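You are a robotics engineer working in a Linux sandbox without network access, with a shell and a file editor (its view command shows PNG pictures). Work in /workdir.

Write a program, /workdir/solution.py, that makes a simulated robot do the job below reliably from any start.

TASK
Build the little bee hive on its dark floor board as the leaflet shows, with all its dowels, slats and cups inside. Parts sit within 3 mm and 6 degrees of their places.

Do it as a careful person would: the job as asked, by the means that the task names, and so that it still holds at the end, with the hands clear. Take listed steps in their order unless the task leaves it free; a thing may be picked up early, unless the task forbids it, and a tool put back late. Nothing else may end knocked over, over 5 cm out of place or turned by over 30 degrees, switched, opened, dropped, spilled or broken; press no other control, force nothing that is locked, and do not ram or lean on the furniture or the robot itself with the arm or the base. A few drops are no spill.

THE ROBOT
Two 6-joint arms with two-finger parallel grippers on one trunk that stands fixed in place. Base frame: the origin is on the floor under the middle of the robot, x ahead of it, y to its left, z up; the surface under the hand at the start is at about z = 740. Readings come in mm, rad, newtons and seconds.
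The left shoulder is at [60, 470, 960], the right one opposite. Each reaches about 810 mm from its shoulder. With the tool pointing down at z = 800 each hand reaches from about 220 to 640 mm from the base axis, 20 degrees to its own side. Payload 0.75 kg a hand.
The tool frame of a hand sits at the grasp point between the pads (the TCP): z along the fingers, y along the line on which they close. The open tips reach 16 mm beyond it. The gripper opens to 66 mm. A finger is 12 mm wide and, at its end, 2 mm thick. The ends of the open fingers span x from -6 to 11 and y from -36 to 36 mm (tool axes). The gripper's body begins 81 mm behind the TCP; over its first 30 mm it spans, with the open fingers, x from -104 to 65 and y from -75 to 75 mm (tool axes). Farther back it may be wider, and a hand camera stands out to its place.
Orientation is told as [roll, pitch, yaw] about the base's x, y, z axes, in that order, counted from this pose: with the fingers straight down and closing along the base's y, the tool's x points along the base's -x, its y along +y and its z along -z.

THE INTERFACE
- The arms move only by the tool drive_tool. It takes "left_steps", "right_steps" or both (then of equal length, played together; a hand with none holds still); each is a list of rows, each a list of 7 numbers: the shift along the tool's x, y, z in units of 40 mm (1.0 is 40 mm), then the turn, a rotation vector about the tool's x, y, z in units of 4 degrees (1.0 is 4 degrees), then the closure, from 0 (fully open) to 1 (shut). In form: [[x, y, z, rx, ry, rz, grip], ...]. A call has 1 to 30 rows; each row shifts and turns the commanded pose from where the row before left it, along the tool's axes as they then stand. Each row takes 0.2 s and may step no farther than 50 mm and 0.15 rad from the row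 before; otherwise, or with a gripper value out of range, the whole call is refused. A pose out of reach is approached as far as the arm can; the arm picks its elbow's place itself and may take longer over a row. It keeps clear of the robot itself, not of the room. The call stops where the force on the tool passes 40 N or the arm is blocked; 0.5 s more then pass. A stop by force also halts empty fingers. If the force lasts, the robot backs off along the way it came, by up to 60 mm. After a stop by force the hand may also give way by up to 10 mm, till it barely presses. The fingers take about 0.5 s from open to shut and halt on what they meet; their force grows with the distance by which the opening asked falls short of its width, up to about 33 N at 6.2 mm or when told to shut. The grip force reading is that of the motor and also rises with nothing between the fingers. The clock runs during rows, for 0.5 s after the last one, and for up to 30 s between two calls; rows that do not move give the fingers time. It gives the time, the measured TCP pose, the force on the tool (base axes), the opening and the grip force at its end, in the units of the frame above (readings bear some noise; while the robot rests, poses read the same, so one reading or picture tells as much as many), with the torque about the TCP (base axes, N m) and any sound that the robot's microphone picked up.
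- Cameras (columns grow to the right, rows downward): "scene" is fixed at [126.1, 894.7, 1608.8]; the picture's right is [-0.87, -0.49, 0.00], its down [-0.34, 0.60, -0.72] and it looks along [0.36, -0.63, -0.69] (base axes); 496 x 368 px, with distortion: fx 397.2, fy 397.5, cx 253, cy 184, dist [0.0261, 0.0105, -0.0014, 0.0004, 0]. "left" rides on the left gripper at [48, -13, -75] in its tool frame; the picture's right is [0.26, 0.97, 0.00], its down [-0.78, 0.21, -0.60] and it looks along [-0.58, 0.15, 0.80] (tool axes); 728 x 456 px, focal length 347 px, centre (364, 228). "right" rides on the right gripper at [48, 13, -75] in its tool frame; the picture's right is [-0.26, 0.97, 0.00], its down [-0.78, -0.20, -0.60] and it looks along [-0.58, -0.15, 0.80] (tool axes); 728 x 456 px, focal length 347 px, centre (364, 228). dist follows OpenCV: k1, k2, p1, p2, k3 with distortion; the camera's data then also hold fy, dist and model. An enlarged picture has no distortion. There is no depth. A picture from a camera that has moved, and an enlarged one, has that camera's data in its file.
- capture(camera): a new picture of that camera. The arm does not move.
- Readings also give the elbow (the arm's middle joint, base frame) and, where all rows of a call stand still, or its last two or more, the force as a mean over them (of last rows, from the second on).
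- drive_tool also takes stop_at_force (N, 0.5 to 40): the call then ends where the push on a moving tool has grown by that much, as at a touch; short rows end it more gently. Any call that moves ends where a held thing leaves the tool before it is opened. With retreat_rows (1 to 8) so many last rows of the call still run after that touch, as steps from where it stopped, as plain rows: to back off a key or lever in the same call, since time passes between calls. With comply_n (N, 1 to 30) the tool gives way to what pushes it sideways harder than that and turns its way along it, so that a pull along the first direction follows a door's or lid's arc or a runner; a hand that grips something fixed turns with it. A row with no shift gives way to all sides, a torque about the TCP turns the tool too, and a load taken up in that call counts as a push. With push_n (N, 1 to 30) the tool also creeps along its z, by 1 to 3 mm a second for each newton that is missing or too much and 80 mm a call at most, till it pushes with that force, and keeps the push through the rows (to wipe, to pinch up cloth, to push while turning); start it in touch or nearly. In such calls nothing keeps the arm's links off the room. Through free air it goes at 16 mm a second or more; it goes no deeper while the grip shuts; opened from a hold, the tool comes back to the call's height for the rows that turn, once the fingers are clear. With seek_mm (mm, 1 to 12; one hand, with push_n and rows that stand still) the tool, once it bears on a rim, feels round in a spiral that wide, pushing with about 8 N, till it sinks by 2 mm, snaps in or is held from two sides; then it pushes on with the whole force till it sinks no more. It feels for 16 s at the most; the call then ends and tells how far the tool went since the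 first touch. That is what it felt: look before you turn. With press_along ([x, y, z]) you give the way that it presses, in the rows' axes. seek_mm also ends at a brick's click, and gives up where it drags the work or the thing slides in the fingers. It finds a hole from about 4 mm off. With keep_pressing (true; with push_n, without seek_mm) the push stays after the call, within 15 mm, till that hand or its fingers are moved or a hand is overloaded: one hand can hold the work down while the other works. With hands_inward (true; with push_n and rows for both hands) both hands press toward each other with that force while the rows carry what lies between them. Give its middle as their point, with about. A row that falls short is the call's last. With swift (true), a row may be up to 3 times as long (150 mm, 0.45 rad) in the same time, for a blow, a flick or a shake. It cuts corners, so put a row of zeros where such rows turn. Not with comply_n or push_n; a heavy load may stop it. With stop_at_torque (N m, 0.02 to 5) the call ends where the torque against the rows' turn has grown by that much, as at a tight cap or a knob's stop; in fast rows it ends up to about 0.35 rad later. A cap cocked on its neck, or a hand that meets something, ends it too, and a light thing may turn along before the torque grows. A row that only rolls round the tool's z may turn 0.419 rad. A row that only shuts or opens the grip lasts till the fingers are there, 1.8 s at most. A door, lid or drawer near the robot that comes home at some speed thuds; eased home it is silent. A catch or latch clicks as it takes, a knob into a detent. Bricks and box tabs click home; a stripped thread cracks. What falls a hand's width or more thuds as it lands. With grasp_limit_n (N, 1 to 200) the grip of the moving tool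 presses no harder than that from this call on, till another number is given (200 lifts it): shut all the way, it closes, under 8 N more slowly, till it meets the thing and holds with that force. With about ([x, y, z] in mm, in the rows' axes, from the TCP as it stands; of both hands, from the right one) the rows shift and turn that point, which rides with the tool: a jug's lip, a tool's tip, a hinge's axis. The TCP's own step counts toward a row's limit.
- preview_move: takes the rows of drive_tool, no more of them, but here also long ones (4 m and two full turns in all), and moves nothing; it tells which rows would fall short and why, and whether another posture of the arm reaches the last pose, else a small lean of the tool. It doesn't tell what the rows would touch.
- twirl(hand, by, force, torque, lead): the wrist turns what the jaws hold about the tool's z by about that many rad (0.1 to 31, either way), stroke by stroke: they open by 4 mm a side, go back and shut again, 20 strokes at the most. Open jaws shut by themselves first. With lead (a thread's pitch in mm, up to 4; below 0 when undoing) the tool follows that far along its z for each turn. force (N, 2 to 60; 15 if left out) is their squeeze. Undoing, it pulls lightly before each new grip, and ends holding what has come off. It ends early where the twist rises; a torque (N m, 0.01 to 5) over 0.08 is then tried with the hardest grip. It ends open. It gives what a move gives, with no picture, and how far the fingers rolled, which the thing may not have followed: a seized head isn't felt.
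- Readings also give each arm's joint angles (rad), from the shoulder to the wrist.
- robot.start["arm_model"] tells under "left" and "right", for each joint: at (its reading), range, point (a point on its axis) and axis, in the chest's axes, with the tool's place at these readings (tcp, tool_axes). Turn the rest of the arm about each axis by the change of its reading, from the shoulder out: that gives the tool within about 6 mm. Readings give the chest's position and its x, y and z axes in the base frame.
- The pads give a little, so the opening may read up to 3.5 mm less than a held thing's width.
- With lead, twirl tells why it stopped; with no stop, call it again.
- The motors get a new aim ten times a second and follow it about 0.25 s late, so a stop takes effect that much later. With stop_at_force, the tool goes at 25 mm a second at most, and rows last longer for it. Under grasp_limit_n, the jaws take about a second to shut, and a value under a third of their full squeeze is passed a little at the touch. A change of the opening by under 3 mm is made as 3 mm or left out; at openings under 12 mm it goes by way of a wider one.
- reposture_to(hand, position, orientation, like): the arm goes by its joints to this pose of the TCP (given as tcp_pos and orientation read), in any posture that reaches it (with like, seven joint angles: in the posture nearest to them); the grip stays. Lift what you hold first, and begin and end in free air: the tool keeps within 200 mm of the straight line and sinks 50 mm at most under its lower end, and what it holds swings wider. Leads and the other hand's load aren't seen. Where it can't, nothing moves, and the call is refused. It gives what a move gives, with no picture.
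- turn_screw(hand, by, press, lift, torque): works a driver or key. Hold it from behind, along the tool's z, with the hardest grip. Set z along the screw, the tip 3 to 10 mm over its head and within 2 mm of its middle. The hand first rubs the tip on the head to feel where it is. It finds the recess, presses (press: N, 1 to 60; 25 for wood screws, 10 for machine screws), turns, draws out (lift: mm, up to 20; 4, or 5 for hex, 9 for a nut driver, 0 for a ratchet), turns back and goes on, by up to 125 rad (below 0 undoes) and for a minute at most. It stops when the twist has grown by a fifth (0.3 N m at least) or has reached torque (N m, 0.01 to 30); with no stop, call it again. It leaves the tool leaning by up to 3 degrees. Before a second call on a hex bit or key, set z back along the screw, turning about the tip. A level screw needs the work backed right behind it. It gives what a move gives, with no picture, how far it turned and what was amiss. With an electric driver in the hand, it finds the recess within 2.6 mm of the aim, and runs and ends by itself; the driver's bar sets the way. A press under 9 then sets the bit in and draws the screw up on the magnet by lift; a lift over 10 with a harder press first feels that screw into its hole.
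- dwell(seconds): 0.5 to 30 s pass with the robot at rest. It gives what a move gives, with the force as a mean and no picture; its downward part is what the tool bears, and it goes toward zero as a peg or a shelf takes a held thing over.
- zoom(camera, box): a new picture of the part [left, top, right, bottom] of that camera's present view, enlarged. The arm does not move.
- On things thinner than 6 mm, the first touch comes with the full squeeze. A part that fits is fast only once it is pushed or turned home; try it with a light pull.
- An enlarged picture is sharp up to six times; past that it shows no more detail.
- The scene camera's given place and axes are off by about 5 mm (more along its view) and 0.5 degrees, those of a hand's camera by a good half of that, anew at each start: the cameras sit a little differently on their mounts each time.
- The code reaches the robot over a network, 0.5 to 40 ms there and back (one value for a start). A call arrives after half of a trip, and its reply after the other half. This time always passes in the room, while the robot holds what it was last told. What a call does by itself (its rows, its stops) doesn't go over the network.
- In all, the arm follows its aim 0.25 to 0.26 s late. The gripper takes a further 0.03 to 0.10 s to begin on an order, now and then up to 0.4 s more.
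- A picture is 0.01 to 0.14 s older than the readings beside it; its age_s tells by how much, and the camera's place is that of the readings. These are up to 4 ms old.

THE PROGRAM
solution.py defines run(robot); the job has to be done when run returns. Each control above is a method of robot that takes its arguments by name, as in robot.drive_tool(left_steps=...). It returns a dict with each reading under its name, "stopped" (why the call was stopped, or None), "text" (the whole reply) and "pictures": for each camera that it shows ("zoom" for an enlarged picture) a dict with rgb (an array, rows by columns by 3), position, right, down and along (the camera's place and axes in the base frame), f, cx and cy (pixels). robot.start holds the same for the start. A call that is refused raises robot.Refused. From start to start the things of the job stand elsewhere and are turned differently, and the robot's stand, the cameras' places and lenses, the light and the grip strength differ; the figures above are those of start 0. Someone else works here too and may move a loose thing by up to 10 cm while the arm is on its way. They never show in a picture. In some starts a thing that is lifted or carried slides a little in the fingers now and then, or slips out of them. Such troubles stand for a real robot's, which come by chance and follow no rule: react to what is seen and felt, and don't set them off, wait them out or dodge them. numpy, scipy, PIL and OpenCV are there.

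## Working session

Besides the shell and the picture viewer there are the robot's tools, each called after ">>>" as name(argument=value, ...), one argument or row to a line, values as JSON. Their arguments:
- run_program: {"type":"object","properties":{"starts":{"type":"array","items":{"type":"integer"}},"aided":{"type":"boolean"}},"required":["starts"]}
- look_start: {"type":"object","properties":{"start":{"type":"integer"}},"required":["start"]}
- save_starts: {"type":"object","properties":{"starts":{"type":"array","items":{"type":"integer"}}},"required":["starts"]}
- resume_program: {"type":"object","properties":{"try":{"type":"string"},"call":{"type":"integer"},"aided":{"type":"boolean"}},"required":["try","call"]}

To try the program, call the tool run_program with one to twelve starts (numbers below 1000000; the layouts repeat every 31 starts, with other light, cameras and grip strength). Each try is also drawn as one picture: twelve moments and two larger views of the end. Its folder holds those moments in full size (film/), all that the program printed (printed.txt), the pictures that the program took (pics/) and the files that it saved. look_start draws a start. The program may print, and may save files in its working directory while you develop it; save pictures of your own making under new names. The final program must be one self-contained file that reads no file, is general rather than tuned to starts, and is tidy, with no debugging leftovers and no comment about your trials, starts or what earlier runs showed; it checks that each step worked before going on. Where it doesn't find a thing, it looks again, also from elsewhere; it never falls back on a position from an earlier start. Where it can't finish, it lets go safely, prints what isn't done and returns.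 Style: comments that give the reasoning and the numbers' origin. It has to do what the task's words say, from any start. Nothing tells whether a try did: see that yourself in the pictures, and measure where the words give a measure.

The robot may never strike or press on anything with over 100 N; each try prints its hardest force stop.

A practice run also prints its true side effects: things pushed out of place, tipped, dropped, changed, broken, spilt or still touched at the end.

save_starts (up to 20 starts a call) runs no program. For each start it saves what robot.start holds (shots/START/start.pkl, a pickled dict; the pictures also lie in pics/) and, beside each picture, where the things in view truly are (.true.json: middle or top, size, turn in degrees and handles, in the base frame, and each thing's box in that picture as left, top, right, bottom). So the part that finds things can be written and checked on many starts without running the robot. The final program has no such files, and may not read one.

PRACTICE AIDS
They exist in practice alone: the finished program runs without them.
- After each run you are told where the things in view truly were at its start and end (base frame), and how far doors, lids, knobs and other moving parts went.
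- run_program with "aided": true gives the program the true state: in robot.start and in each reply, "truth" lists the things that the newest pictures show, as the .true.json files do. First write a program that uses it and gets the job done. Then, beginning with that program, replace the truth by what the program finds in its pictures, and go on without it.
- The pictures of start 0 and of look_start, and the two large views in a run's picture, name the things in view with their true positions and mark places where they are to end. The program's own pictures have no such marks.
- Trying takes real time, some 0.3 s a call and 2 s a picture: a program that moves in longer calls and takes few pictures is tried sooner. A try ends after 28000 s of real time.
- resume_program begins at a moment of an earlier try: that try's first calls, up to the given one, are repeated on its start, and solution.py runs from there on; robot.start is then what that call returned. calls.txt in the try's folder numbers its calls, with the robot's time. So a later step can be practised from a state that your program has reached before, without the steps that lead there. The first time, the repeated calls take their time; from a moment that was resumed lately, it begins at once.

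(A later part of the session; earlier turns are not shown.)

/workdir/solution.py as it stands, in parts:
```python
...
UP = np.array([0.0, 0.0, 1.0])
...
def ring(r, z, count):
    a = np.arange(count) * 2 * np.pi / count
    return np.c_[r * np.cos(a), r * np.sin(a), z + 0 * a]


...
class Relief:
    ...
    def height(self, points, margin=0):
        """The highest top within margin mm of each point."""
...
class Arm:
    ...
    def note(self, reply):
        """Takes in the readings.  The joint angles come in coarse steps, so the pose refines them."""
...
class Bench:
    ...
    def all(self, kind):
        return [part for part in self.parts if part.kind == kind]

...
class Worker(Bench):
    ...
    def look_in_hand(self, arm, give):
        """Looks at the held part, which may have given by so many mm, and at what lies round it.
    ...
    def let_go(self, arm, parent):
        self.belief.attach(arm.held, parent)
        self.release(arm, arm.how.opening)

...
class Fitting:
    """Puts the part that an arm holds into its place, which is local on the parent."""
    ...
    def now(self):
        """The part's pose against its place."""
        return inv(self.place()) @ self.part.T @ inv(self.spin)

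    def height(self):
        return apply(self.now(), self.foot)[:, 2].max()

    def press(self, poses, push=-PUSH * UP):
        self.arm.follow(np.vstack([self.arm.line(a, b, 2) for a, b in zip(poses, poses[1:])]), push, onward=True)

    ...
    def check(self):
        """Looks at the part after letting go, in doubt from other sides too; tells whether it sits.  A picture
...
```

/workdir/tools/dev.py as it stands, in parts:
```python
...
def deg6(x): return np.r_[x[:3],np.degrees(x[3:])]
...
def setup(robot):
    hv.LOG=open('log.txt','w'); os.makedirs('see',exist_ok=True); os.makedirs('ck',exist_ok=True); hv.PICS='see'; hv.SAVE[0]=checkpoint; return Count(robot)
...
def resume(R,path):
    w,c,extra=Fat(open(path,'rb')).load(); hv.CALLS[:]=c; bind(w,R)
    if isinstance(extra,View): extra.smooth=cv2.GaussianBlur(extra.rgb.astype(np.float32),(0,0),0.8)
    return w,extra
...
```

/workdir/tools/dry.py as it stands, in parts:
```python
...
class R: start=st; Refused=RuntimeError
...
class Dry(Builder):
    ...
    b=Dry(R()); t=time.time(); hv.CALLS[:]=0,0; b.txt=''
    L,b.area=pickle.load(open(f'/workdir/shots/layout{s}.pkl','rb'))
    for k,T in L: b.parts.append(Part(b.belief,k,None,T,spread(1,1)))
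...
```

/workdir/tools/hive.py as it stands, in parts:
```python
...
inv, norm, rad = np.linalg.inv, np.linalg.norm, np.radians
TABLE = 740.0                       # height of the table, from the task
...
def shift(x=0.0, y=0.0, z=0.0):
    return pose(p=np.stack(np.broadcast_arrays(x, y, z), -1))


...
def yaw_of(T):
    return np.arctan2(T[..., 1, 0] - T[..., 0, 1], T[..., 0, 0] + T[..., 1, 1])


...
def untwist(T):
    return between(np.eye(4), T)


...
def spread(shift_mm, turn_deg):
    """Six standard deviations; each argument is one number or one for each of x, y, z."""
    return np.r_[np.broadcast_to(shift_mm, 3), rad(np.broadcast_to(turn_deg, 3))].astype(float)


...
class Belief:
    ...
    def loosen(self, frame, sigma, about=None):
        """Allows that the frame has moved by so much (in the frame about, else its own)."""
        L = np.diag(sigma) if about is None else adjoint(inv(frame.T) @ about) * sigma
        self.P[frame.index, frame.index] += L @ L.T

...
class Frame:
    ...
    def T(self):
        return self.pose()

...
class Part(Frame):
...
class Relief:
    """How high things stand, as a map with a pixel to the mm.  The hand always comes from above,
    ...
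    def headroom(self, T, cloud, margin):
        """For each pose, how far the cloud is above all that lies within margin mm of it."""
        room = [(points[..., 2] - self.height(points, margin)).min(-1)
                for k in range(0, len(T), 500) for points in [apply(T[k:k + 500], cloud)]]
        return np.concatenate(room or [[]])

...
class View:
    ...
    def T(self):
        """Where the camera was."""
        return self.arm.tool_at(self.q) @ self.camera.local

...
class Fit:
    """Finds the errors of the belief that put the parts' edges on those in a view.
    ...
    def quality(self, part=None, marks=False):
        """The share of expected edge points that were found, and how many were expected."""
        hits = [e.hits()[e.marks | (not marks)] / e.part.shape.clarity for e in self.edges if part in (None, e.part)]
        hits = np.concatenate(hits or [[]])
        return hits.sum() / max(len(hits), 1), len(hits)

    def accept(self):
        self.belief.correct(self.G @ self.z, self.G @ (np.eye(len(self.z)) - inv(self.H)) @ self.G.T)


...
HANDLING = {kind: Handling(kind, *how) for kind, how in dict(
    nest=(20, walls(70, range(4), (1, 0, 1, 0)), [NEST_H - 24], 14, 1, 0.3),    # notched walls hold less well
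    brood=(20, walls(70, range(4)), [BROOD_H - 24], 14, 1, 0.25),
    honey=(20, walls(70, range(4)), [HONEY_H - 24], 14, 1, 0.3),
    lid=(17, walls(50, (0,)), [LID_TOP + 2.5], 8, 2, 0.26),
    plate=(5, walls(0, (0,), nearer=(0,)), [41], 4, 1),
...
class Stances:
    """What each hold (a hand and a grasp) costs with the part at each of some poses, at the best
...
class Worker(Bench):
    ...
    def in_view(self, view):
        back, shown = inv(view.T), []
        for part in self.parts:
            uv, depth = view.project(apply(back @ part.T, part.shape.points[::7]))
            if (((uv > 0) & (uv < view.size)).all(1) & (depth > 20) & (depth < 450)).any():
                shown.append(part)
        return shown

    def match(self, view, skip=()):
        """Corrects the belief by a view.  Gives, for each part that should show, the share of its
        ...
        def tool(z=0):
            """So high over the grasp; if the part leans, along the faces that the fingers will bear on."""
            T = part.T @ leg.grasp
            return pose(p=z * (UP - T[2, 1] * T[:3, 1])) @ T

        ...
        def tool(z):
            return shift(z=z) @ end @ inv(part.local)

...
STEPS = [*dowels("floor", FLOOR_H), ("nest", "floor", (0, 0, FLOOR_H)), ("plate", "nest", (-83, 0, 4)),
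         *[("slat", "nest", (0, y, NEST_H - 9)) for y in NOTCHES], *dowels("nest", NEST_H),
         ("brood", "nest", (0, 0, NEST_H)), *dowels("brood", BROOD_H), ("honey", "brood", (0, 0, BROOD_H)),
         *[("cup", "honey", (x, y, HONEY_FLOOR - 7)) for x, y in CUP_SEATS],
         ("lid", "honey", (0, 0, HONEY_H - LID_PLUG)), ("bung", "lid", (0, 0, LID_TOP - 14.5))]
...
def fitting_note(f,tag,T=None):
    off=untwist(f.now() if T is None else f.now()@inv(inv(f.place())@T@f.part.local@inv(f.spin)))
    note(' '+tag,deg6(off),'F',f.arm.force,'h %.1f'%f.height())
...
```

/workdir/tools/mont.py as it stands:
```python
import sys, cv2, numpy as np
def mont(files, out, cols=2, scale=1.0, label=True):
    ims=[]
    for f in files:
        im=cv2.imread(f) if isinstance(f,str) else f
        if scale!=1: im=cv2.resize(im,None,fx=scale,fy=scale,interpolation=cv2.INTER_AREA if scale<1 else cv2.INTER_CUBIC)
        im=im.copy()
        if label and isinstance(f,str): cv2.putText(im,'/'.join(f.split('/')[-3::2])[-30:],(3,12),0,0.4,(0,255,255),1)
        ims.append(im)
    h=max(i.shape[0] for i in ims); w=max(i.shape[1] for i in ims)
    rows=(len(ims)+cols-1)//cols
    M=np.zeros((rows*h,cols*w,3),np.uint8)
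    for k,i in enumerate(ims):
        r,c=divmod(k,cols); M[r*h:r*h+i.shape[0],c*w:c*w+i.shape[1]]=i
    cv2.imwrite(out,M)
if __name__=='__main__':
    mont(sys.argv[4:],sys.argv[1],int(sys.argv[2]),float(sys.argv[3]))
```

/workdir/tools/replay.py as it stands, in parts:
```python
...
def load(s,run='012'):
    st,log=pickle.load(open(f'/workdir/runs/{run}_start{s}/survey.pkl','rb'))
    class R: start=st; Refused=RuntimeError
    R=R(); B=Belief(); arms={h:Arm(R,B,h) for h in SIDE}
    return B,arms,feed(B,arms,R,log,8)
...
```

```bash
cd /workdir; show(){ awk -v a=$2 -v b=$3 '$1>=a && $1<=b' runs/$1/log.txt | grep -E "LEG|rim|move|  in | in |stirred|home|slid|centre|as left|TROU" | grep -v swept | cut -c1-120; }; echo 036_29; show 036_start29 140 190; echo 036_28; show 036_start28 130 165; echo 043_320; show 043_start320 145 172;  echo 040_25; show 040_start25 474 500
```

```text
036_29
141    slid [ 0.1  0.0 -0.0  0.1 -0.1 -0.0]
143    slid [ 0.0 -0.0 -0.1 -0.0  0.1  0.0]
146    slid [ 0.0 -0.0 -0.1  0.1  0.3  0.0]
146  rim [-1.0 -1.0 -0.7 -0.4  0.6 -0.0] F [ 1.3 -1.3 -0.2] h 16.4
147    move [ 1.2 -0.4 12.9 -0.4  0.0  0.4] F [ 2.2 -1.6  1.3] h 13.4
148  in [-0.4  1.8 11.4  0.1  0.4  0.4] F [-1.0  1.6  1.9] h 12.0
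150    slid [-0.3  0.2  0.2  0.1  3.8 -0.2]
150  home [ 0.0 -0.4  7.0 -0.7  3.4  0.6] F [ 1.6 -0.2  7.2] h 12.7
154    slid [ 0.2 -0.1  0.1  0.1  0.5  0.0]
154  rim [-0.9  0.2  0.2 -0.2  0.3  0.1] F [ 0.1 -0.6 -0.6] h 16.5
155    move [ 0.5 -0.4 14.7 -0.4 -0.1  0.4] F [-2.4  2.7  2.0] h 15.4
156  in [-0.5  1.3 12.6  0.1  0.3  0.5] F [-3.6  3.4  2.6] h 13.1
158    slid [-0.2  0.1  0.3  0.4  4.4 -0.2]
158  home [ 0.0 -1.0  7.5 -0.7  4.2  0.5] F [-0.2  1.1  5.2] h 14.4
162    slid [ 0.2 -0.1  0.3 -0.2  0.6  0.1]
162  rim [-0.5 -0.3  0.9  0.2  0.4  0.0] F [ 0.3 -0.2  0.0] h 17.3
163    move [ 1.3 -0.7 14.3 -0.3 -0.1  0.3] F [ 0.8 -0.2  0.6] h 14.9
164  in [ 0.6  0.9 13.1 -0.1  0.1  0.5] F [-0.9  0.2  1.7] h 13.5
166    slid [-0.1  0.1  0.1  0.3  4.3 -0.1]
166  home [-0.2 -0.0  7.5 -0.9  4.1  0.5] F [-1.0  0.8  6.3] h 14.4
170    slid [ 0.1 -0.1  0.3 -0.3  0.4  0.1]
170  rim [1.2 1.0 1.1 0.2 0.5 0.4] F [ 0.4 -1.2  0.6] h 17.8
171  rim [ 1.8  0.1  0.6 -0.2 -0.2  0.4] F [-0.3 -1.2  0.3] h 16.8
172  rim [-1.1  0.7  0.5 -0.2  0.1 -0.0] F [-0.7  0.4  0.4] h 16.7
173    move [-0.4 -0.2 16.2 -0.4 -0.1 -0.1] F [-1.1  1.7  2.3] h 16.9
174  in [-0.6  1.0 15.1 -0.1 -0.1  0.2] F [-1.4  1.0  2.3] h 15.3
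175  stirred [ 0.4  0.8 13.7  0.4 -0.2 -0.2] F [ 4.9 -5.8 -1.6] h 14.5
177    slid [-0.3 -0.1  0.2 -0.6  8.0  0.4]
177  home [-2.0 -1.9 10.6  0.1  6.6 -0.2] F [0.4 0.3 8.0] h 21.1
181    slid [-0.0 -0.0 -0.1  0.0  0.0  0.0]
181  rim [-0.1  0.2  0.1 -0.2 -0.0  0.1] F [0.6 0.5 0.5] h 16.1
182    move [ 0.3 -0.3 13.8 -0.4 -0.0  0.3] F [-0.1  2.4  1.1] h 14.4
183  in [-1.0  1.0 12.6  0.0  0.2  0.2] F [-1.4  2.7  0.7] h 12.9
185    slid [ 0.1 -0.0  0.0  0.5  0.1 -0.1]
185  home [-0.8  0.4  0.5 -0.1 -0.1 -0.2] F [0.4 0.2 3.9] h 0.8
185  centre [-0.8  0.4 -0.2] aim [0.0 0.0 0.0]
190  as left 0.85 [-0.4  1.1  0.1  0.0 -0.0  0.1] F [-0.5  0.5  2.1] h 0.1
190 LEG plate left True tilt 20 [346.1 -51.2 740.0] [433.3  24.6 791.0]
036_28
130    slid [ 0.2 -0.0 -0.1 -0.2 -0.0 -0.0]
132    slid [ 0.0 -0.0 -0.1 -0.1 -0.0  0.1]
135    slid [ 0.0 -0.0 -0.0  0.0  1.4  0.1]
135  rim [-0.8 -2.2 -0.3 -0.2  1.3 -0.0] F [ 1.2 -1.4  0.5] h 17.5
136  rim [-0.9  0.7 -0.5  0.2  0.1  0.1] F [-1.3  1.7 -1.2] h 15.7
137    move [ 0.1  0.6 13.2  0.1  0.1  0.2] F [-3.0  3.4  0.4] h 13.5
138  in [ 0.2  1.2 12.5  0.2  0.2  0.3] F [-0.4 -0.5  1.0] h 13.0
140    slid [-0.0  0.1  0.3  0.3  5.2 -0.0]
140  home [-0.2  0.3  7.7 -0.7  4.8  0.4] F [0.3 0.8 5.9] h 15.5
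144    slid [-0.0 -0.0  0.2 -0.1 -0.0 -0.0]
144  rim [ 1.0  1.3  1.1 -0.1 -0.0  0.2] F [-0.2  0.5  1.0] h 16.9
145  rim [ 1.9 -0.3  0.5 -0.2 -0.1  0.1] F [ 0.7 -0.4  0.1] h 16.7
146  rim [ 0.4  1.9 -1.3  0.1  0.2  0.2] F [-2.2  3.4  0.5] h 14.8
147  rim [-0.6  0.7  0.4  0.1  0.1 -0.1] F [-0.8  0.0 -0.4] h 16.5
148    move [ 0.2 -0.1 14.7  0.1 -0.1 -0.1] F [-1.1  1.2  1.0] h 14.9
149  in [-0.4  0.5 13.0  0.1 -0.0 -0.1] F [ 1.4 -0.4  1.4] h 13.1
151    slid [-0.2 -0.0  0.5 -0.1  8.2 -0.1]
151  home [-1.7 -1.1 10.8 -0.1  7.1 -0.3] F [-0.8  1.3  8.6] h 21.9
155    slid [ 0.0 -0.0  0.0  0.0  0.4  0.1]
155  rim [ 1.2 -0.6  0.8  0.0  0.2  0.3] F [0.9 0.3 0.1] h 16.9
156  rim [ 0.1 -0.1 -0.3 -0.1  0.1 -0.0] F [-0.6  0.7  0.7] h 15.7
157    move [-0.6  0.1  9.7  0.1  0.2 -0.2] F [ 0.2  0.5 -2.5] h 10.1
158  in [-1.6  2.0  7.7  0.5  0.5 -0.0] F [ 2.5 -2.0 -0.5] h 8.9
160    slid [ 0.1 -0.0  0.1  0.4 -0.5 -0.2]
160  home [-0.9  0.7  0.8 -0.1 -0.1 -0.2] F [-1.6  2.0  2.3] h 1.1
160  centre [-0.9  0.7 -0.2] aim [0.0 0.0 0.0]
161  centre [ 1.1 -0.8  0.2] aim [ 0.7 -0.5  0.1]
162  centre [ 1.0 -1.7 -0.2] aim [-0.1  0.1  0.0]
163  centre [-0.4 -1.2 -0.3] aim [-0.8  1.3  0.2]
164  centre [-1.1 -0.6 -0.3] aim [-0.5  2.2  0.4]
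165  centre [-0.3  0.1  0.1] aim [0.2 2.6 0.6]
043_320
145    slid [-0.2  0.1  0.0  0.2 -0.1  0.0]
147    slid [ 1.8 -0.1  4.0 -0.9 -0.1  0.2]
150    slid [0.0 0.0 0.0 0.0 0.0 0.0]
150  rim [ 1.0  0.9  1.3 -0.1  0.0  0.1] F [-1.1  0.9  0.1] h 17.2
151  rim [ 0.5  0.2  0.3 -0.1 -0.2 -0.1] F [ 1.1 -1.2  0.2] h 16.3
152    move [ 1.5  0.1 14.7 -0.3 -0.3  0.1] F [0.0 1.0 1.1] h 15.5
153  in [-0.2  2.7 12.3  0.1  0.3  0.7] F [-2.6  1.6  0.4] h 12.9
155    slid [-0.1  0.1  0.2  0.7  3.9 -0.2]
155  home [ 0.5  2.1  7.5 -1.2  3.5  0.4] F [-1.6  0.5  4.6] h 14.0
159    slid [ 0.0 -0.0  0.2 -0.1  0.3 -0.1]
159  rim [ 2.0  1.2  1.2 -0.0  0.0  0.2] F [ 1.1  1.0 -0.3] h 16.9
160  rim [ 1.3  2.0  1.0 -0.1 -0.0  0.1] F [-0.4  0.5  0.4] h 16.9
161  rim [-1.0  1.2  0.7 -0.2  0.3  0.1] F [-2.7  1.2  1.3] h 17.2
162  rim [ 1.4  0.7  0.7 -0.2 -0.1  0.0] F [-0.9  0.5  0.9] h 16.9
163  rim [-0.6 -0.3  0.7 -0.2 -0.2 -0.0] F [0.0 0.7 0.4] h 16.8
164    move [-0.0 -1.0 14.8 -0.4 -0.3  0.1] F [-0.2  0.8  0.5] h 15.7
165  in [-1.7  0.2 12.0 -0.1  0.2  0.3] F [-2.8  2.4  2.1] h 12.4
167    slid [ 0.0 -0.0  0.1  0.6 -0.3 -0.3]
167  home [-0.4  1.1  0.7 -0.1 -0.1 -0.2] F [-0.9  2.2  5.0] h 1.1
167  centre [-0.4  1.1 -0.2] aim [0.0 0.0 0.0]
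168  centre [ 1.6 -1.1  0.2] aim [ 0.3 -0.7  0.1]
169  centre [ 0.9 -1.1  0.0] aim [-0.8 -0.0 -0.0]
170  centre [-0.9 -0.7 -0.1] aim [-1.4  0.8 -0.1]
171  centre [-0.3 -0.9 -0.4] aim [-0.8  1.2 -0.0]
172  centre [-0.9 -0.1  0.2] aim [-0.5  1.9  0.3]
040_25
476    slid [ 0.1  0.2 -0.2  0.1 -0.2 -0.3]
478    slid [-0.3 -0.0  0.1  0.1  0.2  0.3]
481    slid [-0.0 -0.0  0.2 -0.2  0.8  0.1]
481  rim [-0.4 -0.6 -0.7 -0.4  0.2  0.0] F [-2.6 -2.5  0.8] h 15.9
482    move [-0.4 -0.4 14.6  0.3 -0.2 -0.1] F [ 5.8  6.5 -1.2] h 15.3
483  in [-1.3 -1.5 14.2  0.2  0.2 -0.1] F [-1.2 -1.1 -2.5] h 14.8
485    slid [-0.6 -0.1  0.3 -0.3  6.8  0.2]
485  home [ 1.0  0.1  8.2 -5.8  0.1 -0.1] F [ 3.4  2.9 11.0] h 16.5
489    slid [-0.0 -0.0  0.0 -0.0  0.2 -0.0]
489  rim [-0.9  1.8  0.4 -0.1  0.0 -0.0] F [0.9 0.2 0.0] h 16.3
490  rim [-0.9 -1.6 -1.5 -0.3 -0.1 -0.1] F [ 0.4  2.1 -1.2] h 14.7
491  rim [-0.1  2.9  0.7  0.1 -0.2 -0.1] F [1.2 1.9 2.1] h 16.8
492  rim [-1.6  4.1  0.5  0.3 -0.1  0.2] F [1.3 2.5 2.2] h 16.8
493  rim [-1.2  0.1  0.3  0.0  0.1 -0.1] F [-0.2  0.8  0.1] h 16.2
494    move [-0.1  0.9 15.5  0.3 -0.1 -0.0] F [-0.2  0.1  1.2] h 16.0
495  in [-0.0 -0.3 15.1  0.2  0.1 -0.1] F [-5.1 -4.5 -0.4] h 15.5
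496  stirred [-0.2 -2.5  9.2 -0.4  0.8 -0.4] F [ 6.7  4.7 -2.9] h 10.8
498    slid [-0.0 -0.0 -0.0  0.1  0.0  0.1]
498  home [ 0.1  0.0  0.0 -0.1  0.2  0.3] F [2.4 0.1 6.8] h 0.5
498  centre [-0.3  0.5 -0.3] aim [0.0 0.0 0.0]
```

```bash
cd /workdir; cat tools/fpics.py; sed -n '392,416p' runs/042_start316/calls.txt | cut -c1-200; ls runs/042_start316/pics | sed -n '1,6p'
```

```text
"""the program's own pictures of a try, between two robot times: fpics.py RUN t0 t1 cols scale"""
import sys,glob,cv2,numpy as np
run=sys.argv[1]; t0,t1=map(float,sys.argv[2:4]); cols=int(sys.argv[4]); scale=float(sys.argv[5]); every=int(sys.argv[6]) if len(sys.argv)>6 else 1
caps=[(int(w[0]),float(w[1])) for l in open('/workdir/runs/%s/calls.txt'%run) for w in [l.split()] if w[3]=='capture']
fs=[f for f in sorted(glob.glob('/workdir/runs/%s/pics/*.png'%run),key=lambda f:int(f.split('/')[-1].split('_')[0])) if not f.split('/')[-1].startswith('000')]
print(len(caps),len(fs),fs[:3]); ims=[]
for (c,t),f in [x for x in zip(caps,fs) if t0<=x[0][1]<=t1][::every]:
    im=cv2.resize(cv2.imread(f),None,fx=scale,fy=scale,interpolation=cv2.INTER_AREA); cv2.putText(im,'%d %.0fs %s'%(c,t,f.split('_')[-1][0]),(3,14),0,.5,(0,255,255),1,cv2.LINE_AA); ims.append(im)
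ims+=[ims[0]*0]*(-len(ims)%cols)
cv2.imwrite('/workdir/view/a.png',np.vstack([np.hstack(ims[k:k+cols]) for k in range(0,len(ims),cols)]))
392 561.4 s drive_tool
393 562.5 s drive_tool
394 562.9 s capture
395 563.8 s drive_tool
396 565.3 s drive_tool
397 565.6 s capture
398 572.4 s drive_tool
399 577.7 s drive_tool
400 578.0 s capture
401 578.9 s drive_tool
402 580.4 s drive_tool
403 580.7 s capture
404 582.6 s drive_tool
405 583.5 s drive_tool
406 584.2 s drive_tool
407 587.2 s drive_tool
408 592.1 s drive_tool
409 593.9 s drive_tool
410 594.1 s capture
411 595.9 s drive_tool
412 596.6 s drive_tool
413 598.1 s drive_tool
414 598.4 s capture
415 600.0 s drive_tool
416 601.6 s drive_tool
000_left.json
000_left.png
000_right.json
000_right.png
000_scene.json
000_scene.png
```

```bash
cd /workdir; python3 tools/fpics.py 042_start316 565 605 2 1.0
```

```text
334 334 ['/workdir/runs/042_start316/pics/003_left.png', '/workdir/runs/042_start316/pics/005_left.png', '/workdir/runs/042_start316/pics/008_left.png']
```

View /workdir/view/a.png

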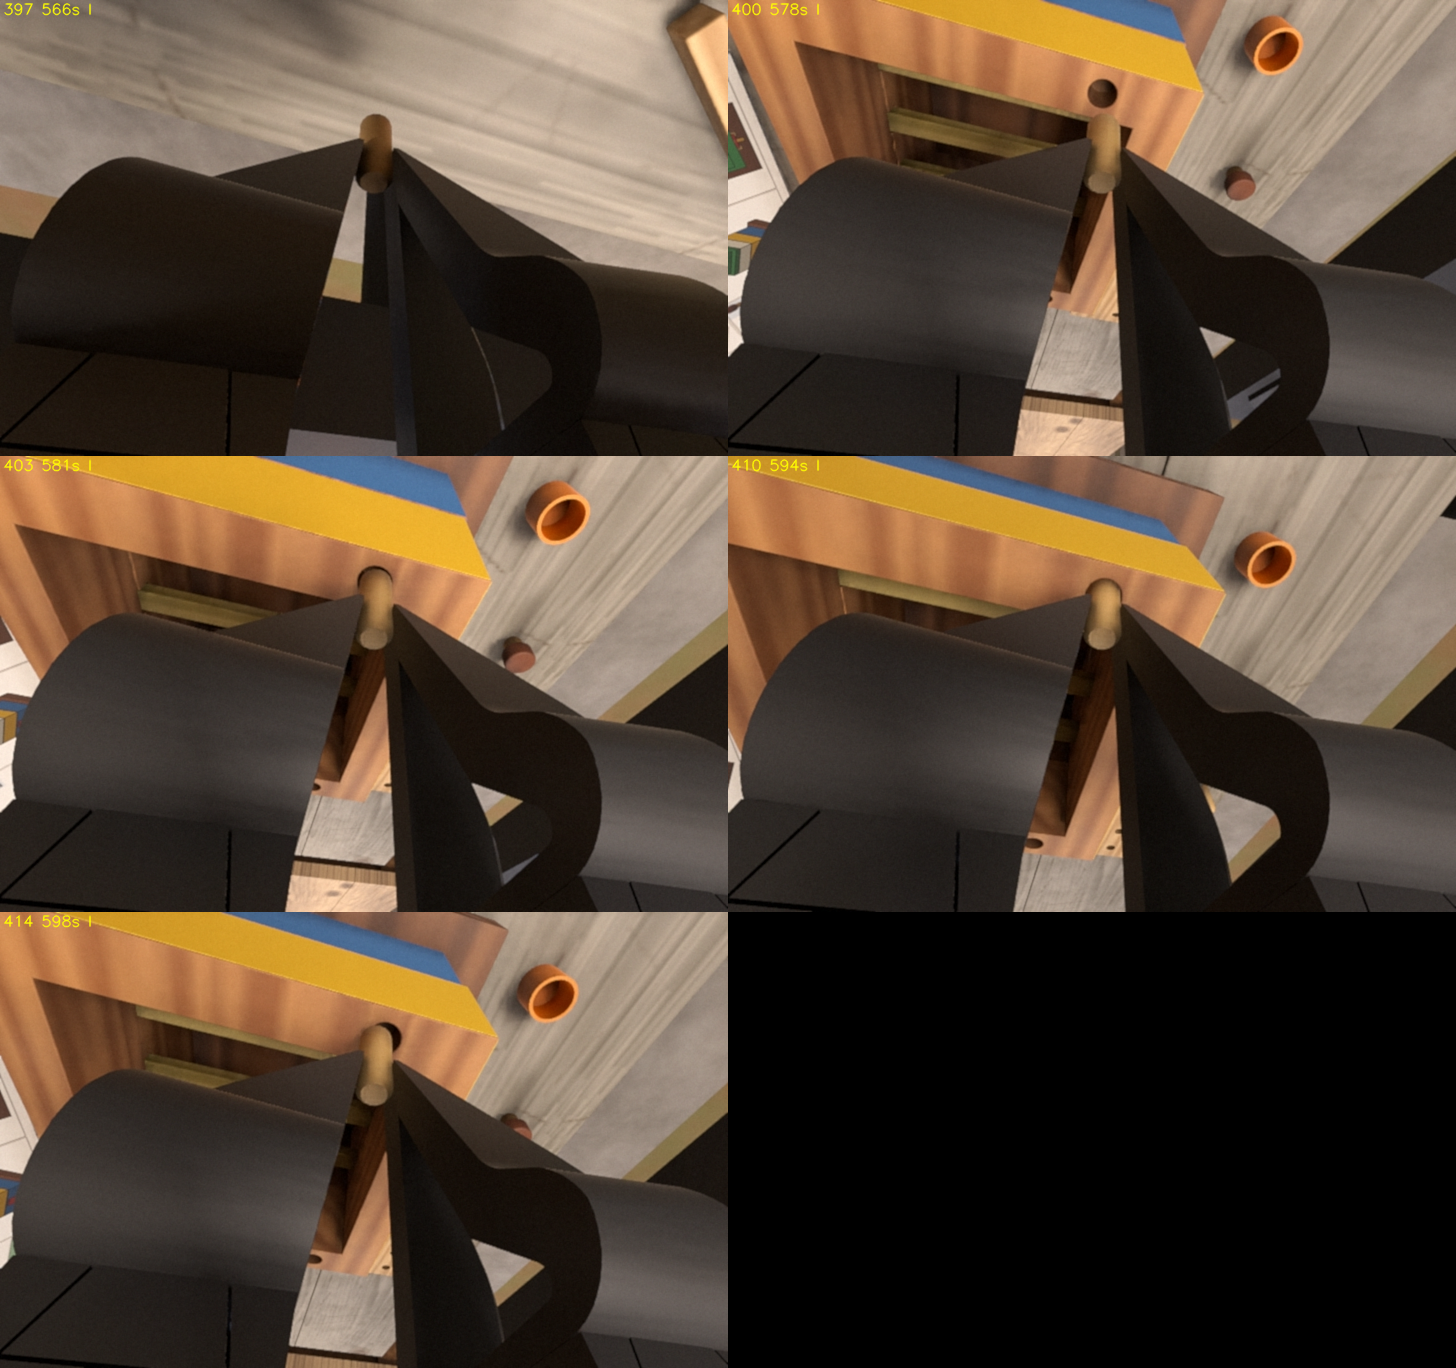

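```bash
cd /workdir; ls -d runs/*/ck | wc -l; du -sh runs; df -h /workdir | tail -1; cat > /tmp/null.py <<'E'
import sys,glob; sys.path.insert(0,'/workdir/tools')
from dev import *
for run in sys.argv[1:]:
  for f in sorted(glob.glob('/workdir/runs/%s/ck/v*.pkl'%run)):
    w,view=resume(None,f); arm=view.arm
    if not arm.held: continue
    part=arm.held; pads=arm.tool.T@shift(z=8); before=part.local
    seen=w.match(view); s0,c0=seen.get(part,(0,0)); mid=part.local
    w.belief.loosen(part,spread([4,0.3,4],[1,8,1]),pads)
    fit=Fit(view,[part],w.in_view(view),6000); s1,c1=fit.quality(); fit.accept()
    d=deg6(untwist(shift(z=-8)@part.local@inv(mid)@shift(z=8)))
    print(run,f[-8:-4],part.kind,arm.hand,'%.0f/%d %.0f/%d'%(100*s0,c0,100*s1,c1),'%.1f %.1f %.1f'%(d[0],d[2],d[4]),flush=True)
E
(python3 /tmp/null.py 043_start316 043_start314 > /tmp/null1.txt &  python3 /tmp/null.py 043_start312 043_start320 > /tmp/null2.txt; wait); cat /tmp/null1.txt /tmp/null2.txt | wc -l; cat /tmp/null1.txt /tmp/null2.txt | awk '{p=$9<0?-$9:$9; x=$7<0?-$7:$7; z=$8<0?-$8:$8; if(p>2.5||x>1.5||z>1.5) print}' | head -70
```

```text
77
23G	runs
/dev/vda        252G   24G   58G  30% /
334
043_start316 0085 dowel left 70/28 64/26 0.1 -0.8 -3.0
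043_start316 0089 dowel left 63/15 61/15 0.0 -0.7 -2.6
043_start316 0134 nest left 52/181 90/188 0.1 1.3 -2.6
043_start316 0211 slat left 81/82 91/81 0.0 -1.6 2.6
043_start316 0271 dowel left 65/31 12/9 -6.7 -2.4 -9.8
043_start316 0275 dowel left 62/16 53/6 -3.6 -2.6 2.4
043_start316 0412 dowel left 69/46 71/44 0.8 -1.7 -0.7
043_start316 0415 dowel left 78/31 37/35 -1.1 -2.5 -0.1
043_start316 0419 dowel left 73/17 25/14 -3.0 1.5 5.5
043_start314 0208 slat left 78/89 79/98 -3.1 3.5 2.4
043_start314 0280 slat right 80/91 93/92 -0.8 1.8 -0.2
043_start314 0283 slat right 84/90 90/90 1.0 -1.4 2.9
043_start314 0422 dowel left 84/105 78/112 -3.0 6.8 10.9
043_start314 0425 dowel left 83/104 73/114 -2.8 6.6 10.6
043_start314 0428 dowel left 86/74 91/78 -1.0 3.4 11.6
043_start314 0432 dowel left 83/46 93/47 -0.6 2.7 12.5
043_start314 0454 dowel left 76/59 56/73 -2.6 -5.8 7.1
043_start314 0477 honey right 79/192 74/189 0.8 -1.6 0.3
043_start314 0645 lid right 35/223 77/237 1.7 5.1 -0.6
043_start312 0174 plate left 85/153 87/155 0.5 -1.6 -0.5
043_start312 0460 brood left 94/195 69/230 -8.9 5.3 1.0
043_start312 0466 brood left 84/198 87/198 1.8 -1.3 -0.2
043_start320 0080 dowel left 85/87 92/84 0.9 -1.7 -1.3
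043_start320 0085 dowel left 80/88 76/91 0.8 -0.9 4.3
043_start320 0089 dowel left 87/41 81/42 -0.2 5.8 27.0
043_start320 0131 nest left 47/209 91/210 1.1 4.5 -1.0
043_start320 0147 nest left 53/222 85/230 1.0 2.1 2.0
043_start320 0218 slat right 80/96 89/95 -0.7 2.3 -0.7
043_start320 0255 slat left 81/101 88/103 0.3 -1.9 0.2
043_start320 0281 slat right 86/97 89/93 -1.1 2.4 -0.5
043_start320 0384 slat right 86/96 88/95 -0.2 2.1 -0.8
043_start320 0403 slat left 81/94 83/94 1.7 -0.2 0.2
043_start320 0466 dowel left 81/34 51/35 -3.7 -3.2 6.1
043_start320 0557 brood left 59/170 77/157 1.5 -1.6 0.4
043_start320 0561 brood left 33/175 65/67 0.5 0.4 8.1
043_start320 0569 brood left 42/92 27/177 6.3 5.8 1.0
043_start320 0572 brood left 47/63 34/151 -3.9 9.6 -5.7
043_start320 0574 brood left 50/64 28/197 2.3 5.6 -7.2
043_start320 0576 brood left 50/63 30/201 1.1 1.0 -10.6
043_start320 0578 brood left 49/64 29/203 0.7 7.2 -8.0
043_start320 0580 brood left 92/30 94/29 1.8 0.7 0.8
043_start320 0605 brood left 37/199 88/196 -0.2 0.2 5.0
043_start320 0632 dowel left 84/58 92/58 -0.4 0.4 -2.7
```

```bash
cd /workdir; cat > /tmp/reach.py <<'E'
import sys; sys.path.insert(0,'/workdir/tools')
from dry import *
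import collections
rng=np.random.default_rng(0); tot=collections.Counter(); bad=collections.Counter(); out=[]
for s in range(31):
    b=Dry(R()); L,b.area=pickle.load(open(f'/workdir/shots/layout{s}.pkl','rb'))
    for k,T in L: b.parts.append(Part(b.belief,k,None,T,spread(1,1)))
    arms=list(b.arms.values())
    for part in b.parts:
        if part.kind not in HANDLING or part.kind=='dowel': continue
        later=[k for k,*_ in STEPS]; 
        gone=[p for p in b.parts if p.kind in later[:later.index(part.kind)] and p.kind not in('dowel',part.kind)]
        relief=b.relief([part]+gone); n=0
        for _ in range(30):
            a=rng.uniform(0,7); r=rng.uniform(30,100); T=shift(r*np.cos(a),r*np.sin(a))@part.T
            T[2,3]=TABLE
            if relief.headroom(T[None],part.shape.cloud,8)[0]<-0.5 or T[0,3]<280: continue
            tot[part.kind]+=1
            if not np.isfinite(Stances(arms,HANDLING[part.kind],T[None],relief,daring=True).cost).any():
                free=np.isfinite(Stances(arms,HANDLING[part.kind],T[None],Relief([]),daring=True).cost).any()
                bad[part.kind,free]+=1; out.append((s,part.kind,T,free,min(norm(T[:2,3]-a.base.T[:2,3]) for a in arms)))
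            n+=1
            if n==10: break
for k in tot: print(k,tot[k],'far',bad[k,False],'blocked',bad[k,True])
pickle.dump(out,open('/tmp/reach.pkl','wb'))
for s,k,T,free,d in out[:60]: print(s,k,T[:2,3],'%.0f'%np.degrees(yaw_of(T)),free,'%.0f'%d)
E
time python3 /tmp/reach.py 2>&1 | head -80
```

```text
Traceback (most recent call last):
  File "/tmp/reach.py", line 6, in <module>
    b=Dry(R()); L,b.area=pickle.load(open(f'/workdir/shots/layout{s}.pkl','rb'))
                                     ~~~~^^^^^^^^^^^^^^^^^^^^^^^^^^^^^^^^^^^^^^
FileNotFoundError: [Errno 2] No such file or directory: '/workdir/shots/layout12.pkl'
real	0m19.590s
user	0m18.636s
sys	0m0.730s
```

```bash
cd /workdir; ls shots | tr '\n' ' '; ls runs/040_start200/ck | head -5; ls runs/036_start20/ck | head -3;  python3 - <<'E'
import sys; sys.path.insert(0,'/workdir/tools')
from dev import *
import glob
for r in ('040_start200','036_start20','033_start34'):
    f=sorted(glob.glob('/workdir/runs/%s/ck/0*.pkl'%r))
    print(len(f))
    try: w,_=resume(None,f[0]); print(len(w.parts))
    except Exception as e: print(repr(e))
E
```

```text
0 1 10 11 12 13 14 15 16 17 18 19 2 3 4 5 6 7 8 9 layout0.pkl layout1.pkl layout10.pkl layout11.pkl layout13.pkl layout14.pkl layout15.pkl layout2.pkl layout3.pkl layout4.pkl layout5.pkl layout6.pkl layout7.pkl layout8.pkl layout9.pkl v0096.pkl
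v0122.pkl
v0146.pkl
0
IndexError('list index out of range')
0
IndexError('list index out of range')
0
IndexError('list index out of range')ls: cannot access 'runs/040_start200/ck': No such file or directory
```

```bash
cd /workdir; sed -i 's/for s in range(31):/for s in [*range(12),13,14,15]:/' /tmp/reach.py; time python3 /tmp/reach.py 2>&1 | head -80
```

```text
nest 105 far 0 blocked 0
lid 150 far 5 blocked 0
brood 150 far 0 blocked 0
honey 140 far 9 blocked 0
slat 144 far 0 blocked 2
plate 127 far 0 blocked 0
cup 288 far 0 blocked 0
bung 142 far 0 blocked 0
0 lid [ 716.2 -250.8] 19 False 692
0 lid [ 676.0 -198.2] 19 False 673
0 lid [ 717.6 -270.8] 19 False 687
1 lid [ 695.4 -261.3] -168 False 669
2 lid [ 683.7 -263.3] -170 False 657
4 honey [ 799.4 -258.6] 95 False 769
4 honey [ 812.4 -208.2] 95 False 797
4 honey [ 834.6 -262.0] 95 False 802
4 honey [ 803.8 -222.6] 95 False 784
7 slat [470.3 -46.6] 180 True 590
7 slat [499.0 -47.4] 180 True 609
10 honey [757.2 -87.9] 92 False 795
10 honey [765.2 -69.8] 92 False 811
10 honey [ 782.6 -121.0] 92 False 802
10 honey [ 745.5 -104.5] 92 False 777
10 honey [ 784.0 -104.3] 92 False 811
real	0m23.721s
user	0m22.591s
sys	0m0.958s
```

```bash
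cd /workdir; grep -h TROUBLE runs/03[368]_*/log.txt runs/04[03]_*/log.txt | cut -d' ' -f3- | cut -c1-70 | sort | uniq -c | sort -rn | head -30; python3 tools/fpics.py 042_start312 925 1090 4 0.5 2
```

```text
     20 something isn't where it was
      7 no cup was in sight
      5 the brood isn't in the hand as it was taken
      3 the slat doesn't go in
      3 the cup isn't between the fingers
      2 the fingers don't get down round the honey
      2 the fingers don't get down round the dowel
      2 the fingers don't get down round the cup
      2 the brood doesn't go in
      1 the slat isn't between the fingers
      1 the right arm can't reach there
      1 the lid isn't between the fingers
      1 the left arm was stopped: stopped in row 7 (left hand): the held thing
      1 the left arm was stopped: stopped in row 4 (left hand): the held thing
      1 the left arm was stopped: stopped in row 23 (left hand): the held thin
      1 the left arm was stopped: stopped in row 11 (left hand): the held thin
      1 the left arm was stopped: out of reach
      1 the hive isn't where it was
      1 the fingers don't get down round the brood
      1 the brood isn't between the fingers
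281 281 ['/workdir/runs/042_start312/pics/003_left.png', '/workdir/runs/042_start312/pics/005_left.png', '/workdir/runs/042_start312/pics/008_left.png']
```

View /workdir/view/a.png

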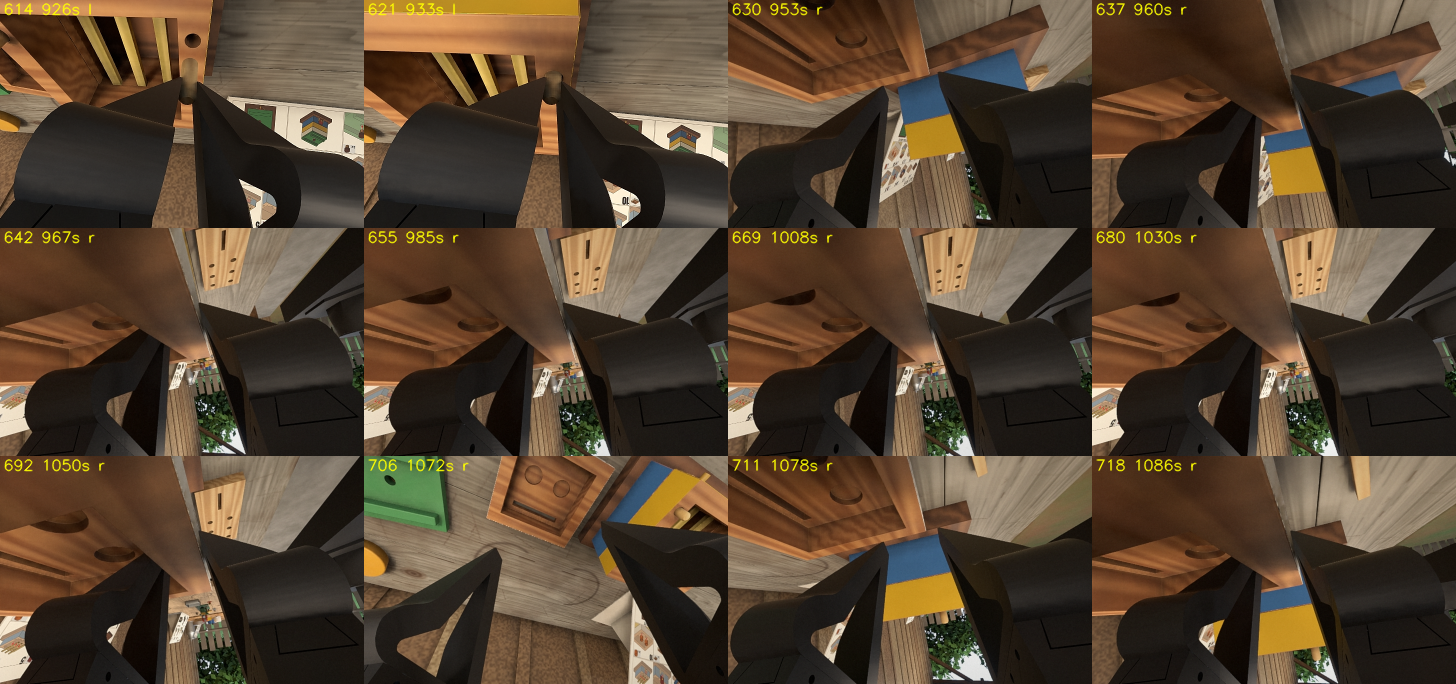

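```bash
cd /workdir; cat > /tmp/att2.py <<'E'
import sys,glob,re,numpy as np,collections
rows=[]
num=lambda s:[float(x) for x in re.findall(r'-?\d+\.\d',s)]
for f in sorted(glob.glob('/workdir/runs/0[345]*/log.txt')):
    run=f.split('/')[-2]
    if int(run[:3]) not in list(map(int,sys.argv[2].split(','))) or run=='036_start25': continue
    kind=None
    for l in open(f):
        w=l.split()
        if len(w)<2: continue
        if w[1]=='LEG': kind,hand,tilt=w[2],w[3][0],w[6]; n=0
        if kind not in sys.argv[1].split(','): continue
        if w[1]=='in': zin=num(l); st=[]
        if w[1]=='stirred': st.append(num(l)[2])
        if w[1]=='home':
            h=num(l); n+=1; T=np.radians(h[3:5])
            hd=[h[2]+45*T[1]+y*T[0] for y in(70,-70)]
            rows.append((zin[2],hand,tilt,kind,run,w[0],n,st,h[-1],np.round(hd,1),zin[:2],zin[5]))
ok=lambda r:r[8]<5
print(len(rows),'failed',sum(not ok(r) for r in rows))
for lo in np.arange(4,19,1):
    v=[r for r in rows if lo<=r[0]<lo+1 or (lo==4 and r[0]<4)]
    if v: print(lo,len(v),'failed',sum(not ok(r) for r in v),'stirred',sum(bool(r[7]) for r in v))
for r in sorted(rows,key=lambda r:r[0]):
    if not ok(r): print(*r)
E
python3 /tmp/att2.py nest,brood,honey 33,34,35,36,38,40,41,43 | head -60; python3 /tmp/att2.py dowel 33,34,35,36,38,40,41,43 | head -40
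```

```text
133 failed 17
4 2 failed 0 stirred 0
6 5 failed 0 stirred 0
7 10 failed 0 stirred 0
8 20 failed 0 stirred 0
9 24 failed 0 stirred 0
10 15 failed 1 stirred 0
11 12 failed 3 stirred 0
12 17 failed 6 stirred 0
13 14 failed 4 stirred 0
14 6 failed 1 stirred 5
15 5 failed 2 stirred 5
16 1 failed 0 stirred 1
17 1 failed 0 stirred 1
18 1 failed 0 stirred 1
10.4 l 20 nest 033_start41 160 1 [] 13.9 [ 9.  11.4] [0.2, 3.1] 0.8
11.4 l 10 nest 036_start29 150 1 [] 12.7 [ 8.8 10.5] [-0.4, 1.8] 0.4
11.5 l 20 nest 036_start127 147 1 [] 12.2 [ 7.8 10. ] [-0.8, 1.9] 0.5
11.5 l 41 brood 043_start320 557 1 [] 16.7 [15.1  4.3] [0.3, -0.5] -0.3
12.3 l 20 nest 043_start320 155 1 [] 14.0 [ 8.8 11.7] [-0.2, 2.7] 0.7
12.5 l 20 nest 033_start78 145 1 [] 12.1 [ 7.8 10. ] [-0.3, 1.1] 0.5
12.5 l 20 nest 036_start28 140 1 [] 15.5 [10.6 12.3] [0.2, 1.2] 0.3
12.6 l 10 nest 036_start29 158 2 [] 14.4 [ 9.9 11.7] [-0.5, 1.3] 0.5
12.7 l 41 brood 033_start41 526 1 [] 16.4 [13.4 11. ] [-0.1, 0.2] -0.2
12.8 l 20 honey 033_start45 498 1 [] 17.4 [ 9.4 14.5] [-0.6, 0.9] 0.4
13.0 l 20 nest 036_start28 151 2 [] 21.9 [16.3 16.5] [-0.4, 0.5] -0.1
13.1 l 10 nest 036_start29 166 3 [] 14.4 [ 9.6 11.8] [0.6, 0.9] 0.5
13.1 l 10 brood 036_start30 432 1 [] 13.1 [10.1 10.4] [0.0, 1.2] 0.3
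13.9 l 0 brood 036_start20 405 1 [] 15.2 [ 9.  12.6] [-1.0, 1.0] -0.1
14.2 r 20 honey 040_start25 485 1 [] 16.5 [ 1.2 15.4] [-1.3, -1.5] -0.1
15.1 l 20 brood 033_start34 386 1 [15.2, 13.4] 13.5 [ 2.6 12.4] [0.4, -0.9] -0.1
15.1 l 10 nest 036_start29 177 4 [13.7] 21.1 [15.9 15.7] [-0.6, 1.0] 0.2
232 failed 0
4 2 failed 0 stirred 0
5 19 failed 0 stirred 0
6 39 failed 0 stirred 0
7 72 failed 0 stirred 0
8 39 failed 0 stirred 0
9 25 failed 0 stirred 0
10 3 failed 0 stirred 1
11 6 failed 0 stirred 6
12 9 failed 0 stirred 9
13 10 failed 0 stirred 10
14 7 failed 0 stirred 7
15 1 failed 0 stirred 1
```

```bash
cd /workdir; grep -n "CHECKPOINT picked" runs/043_start320/log.txt | head -5; cat > tools/x_dev.py <<'E'
import sys; sys.path.insert(0,'/workdir/tools')
from dev import *
import traceback
MODE='letgo'
def run(robot):
    R=setup(robot)
    try:
        _,(part,leg,parent,local)=resume(None,'/workdir/runs/043_start320/ck/0145.pkl')
        w,view=resume(R,'/workdir/runs/043_start320/ck/v0155.pkl'); arm=view.arm
        w.match(view)
        f=Fitting(w,arm,w.all('floor')[0],local); fitting_note(f,'state')
        if MODE=='letgo':
            w.let_go(arm,f.parent); note('sits',f.check())
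        else:
            for r in (0,2,3):
                z=f.now()[2,3]; start=arm.tool.T
                f.press([start,*(f.tool(*p) for p in ring(r,z,8)[[*range(8),0]]*[1,1,0]+np.outer(np.linspace(z,0,9),UP)),f.tool()])
                w.look_in_hand(arm,1.0); fitting_note(f,'again %d'%r)
                if f.height()<3: break
    except Exception:
        note(traceback.format_exc())
E
cp tools/x_dev.py solution.py
```

```text
115:80 CHECKPOINT picked t=108 cpu=21
145:104 CHECKPOINT picked t=139 cpu=22
175:128 CHECKPOINT picked t=172 cpu=26
190:145 CHECKPOINT picked t=202 cpu=26
242:187 CHECKPOINT picked t=255 cpu=28
```

>>> resume_program(
  try="043_start320",
  call=155,
)

```text
start 320: the program ran to its end; ended at 230 s after 9 calls; force stops 0; side effects: none; picture: runs/044_start320/film.png
truly, at the start (base frame, mm): nest box middle [686.0, 355.0, 770.0], turned 87.0 degrees; brood box middle [603.0, 601.0, 765.0], turned -170.0 degrees; honey box middle [701.0, -116.0, 762.0], turned 3.0 degrees; hive lid middle [627.0, -368.0, 759.0], turned -124.0 degrees; hive dowel middle [393.0, 477.0, 755.0], turned 79.0 degrees; hive dowel middle [447.0, 525.0, 755.0], turned 70.0 degrees; hive dowel middle [547.0, 255.0, 755.0], turned 14.0 degrees; hive dowel middle [383.0, 391.0, 755.0], turned 72.0 degrees; hive dowel middle [556.0, 315.0, 755.0], turned 163.0 degrees; hive dowel middle [422.0, 112.0, 755.0], turned -137.0 degrees; entrance plate middle [532.0, 437.0, 765.0], turned -117.0 degrees; bamboo slat middle [504.0, -41.0, 756.0], turned -74.0 degrees; bamboo slat middle [515.0, -80.0, 756.0], turned -74.0 degrees; bamboo slat middle [527.0, -120.0, 756.0], turned -74.0 degrees; feeder cup middle [478.0, -239.0, 753.0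], turned 98.0 degrees; feeder cup middle [404.0, -191.0, 753.0], turned -161.0 degrees
truly, at the end (base frame, mm): nest box middle [594.0, 124.0, 808.0], turned -89.0 degrees; brood box middle [603.0, 601.0, 765.0], turned -170.0 degrees; honey box middle [701.0, -116.0, 762.0], turned 3.0 degrees; hive lid middle [627.0, -368.0, 759.0], turned -124.0 degrees; hive dowel middle [393.0, 477.0, 755.0], turned 79.0 degrees; hive dowel middle [447.0, 525.0, 755.0], turned 70.0 degrees; hive dowel middle [383.0, 391.0, 755.0], turned 72.0 degrees; hive dowel middle [556.0, 315.0, 755.0], turned 163.0 degrees; entrance plate middle [532.0, 437.0, 765.0], turned -117.0 degrees; bamboo slat middle [504.0, -41.0, 756.0], turned -74.0 degrees; bamboo slat middle [515.0, -80.0, 756.0], turned -74.0 degrees; feeder cup middle [404.0, -191.0, 753.0], turned -161.0 degrees; vent bung middle [482.0, 468.0, 754.0], turned 160.0 degrees; dowel block middle [465.0, 325.0, 749.0], turned -90.0 degrees; hive floor middle [593.0, 120.0, 755.0], turned -90.0 degrees; slat rest middle [515.0, -80.0, 746.0], turned -74.0 degrees
```

```bash
cd /workdir; cut -c1-150 runs/044_start320/log.txt | head -30; sed -i "s/^MODE=.*/MODE='wiggle'/" tools/x_dev.py; cp tools/x_dev.py solution.py; python3 - <<'E'
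import cv2,numpy as np,glob
fs=sorted(glob.glob('/workdir/runs/044_start320/see/*.jpg'))
ims=[cv2.imread(f) for f in fs][:4]; ims+=[ims[0]*0]*(len(ims)%2)
cv2.imwrite('/workdir/view/a.png',np.vstack([np.hstack(ims[i:i+2]) for i in range(0,len(ims),2)]))
E
```

```text
155   see  ne72/229
155  state [ 0.5  2.1  7.5 -1.2  3.5  0.4] F [-1.6  0.5  4.6] h 14.0
160 travel left 8 [ 0.3 -1.0 -0.6  0.1 -0.0 -0.2]
161   see check br96/12 ho89/59 fl94/85 sl87/24 re88/12
161   refit nest 85/590
161  as left 0.85 [-0.4  1.1  8.3 -5.8 -0.0  0.8] F [ 3.5 -4.7 -0.1] h 16.4
161   refit nest 27/601
161  as seated 0.00 support -311 [ 0.0  0.0  0.0 -0.0 -0.0 -0.0] F [ 3.5 -4.7 -0.1] h 0.0
163 travel left 19 [ 0.1  3.0  2.2  0.2 -0.0  0.4]
164   see check fl91/136 sl85/27 sl96/6 re87/19
164   refit nest 85/369
164  as left 0.85 [-0.4  0.9  8.2 -5.8  0.1  0.6] F [ 0.2 -0.5  1.2] h 16.5
164   refit nest 48/379
164  as seated 0.00 support -505 [ 0.0  0.0  0.0  0.0  0.0 -0.0] F [ 0.2 -0.5  1.2] h 0.0
164 sits False
```

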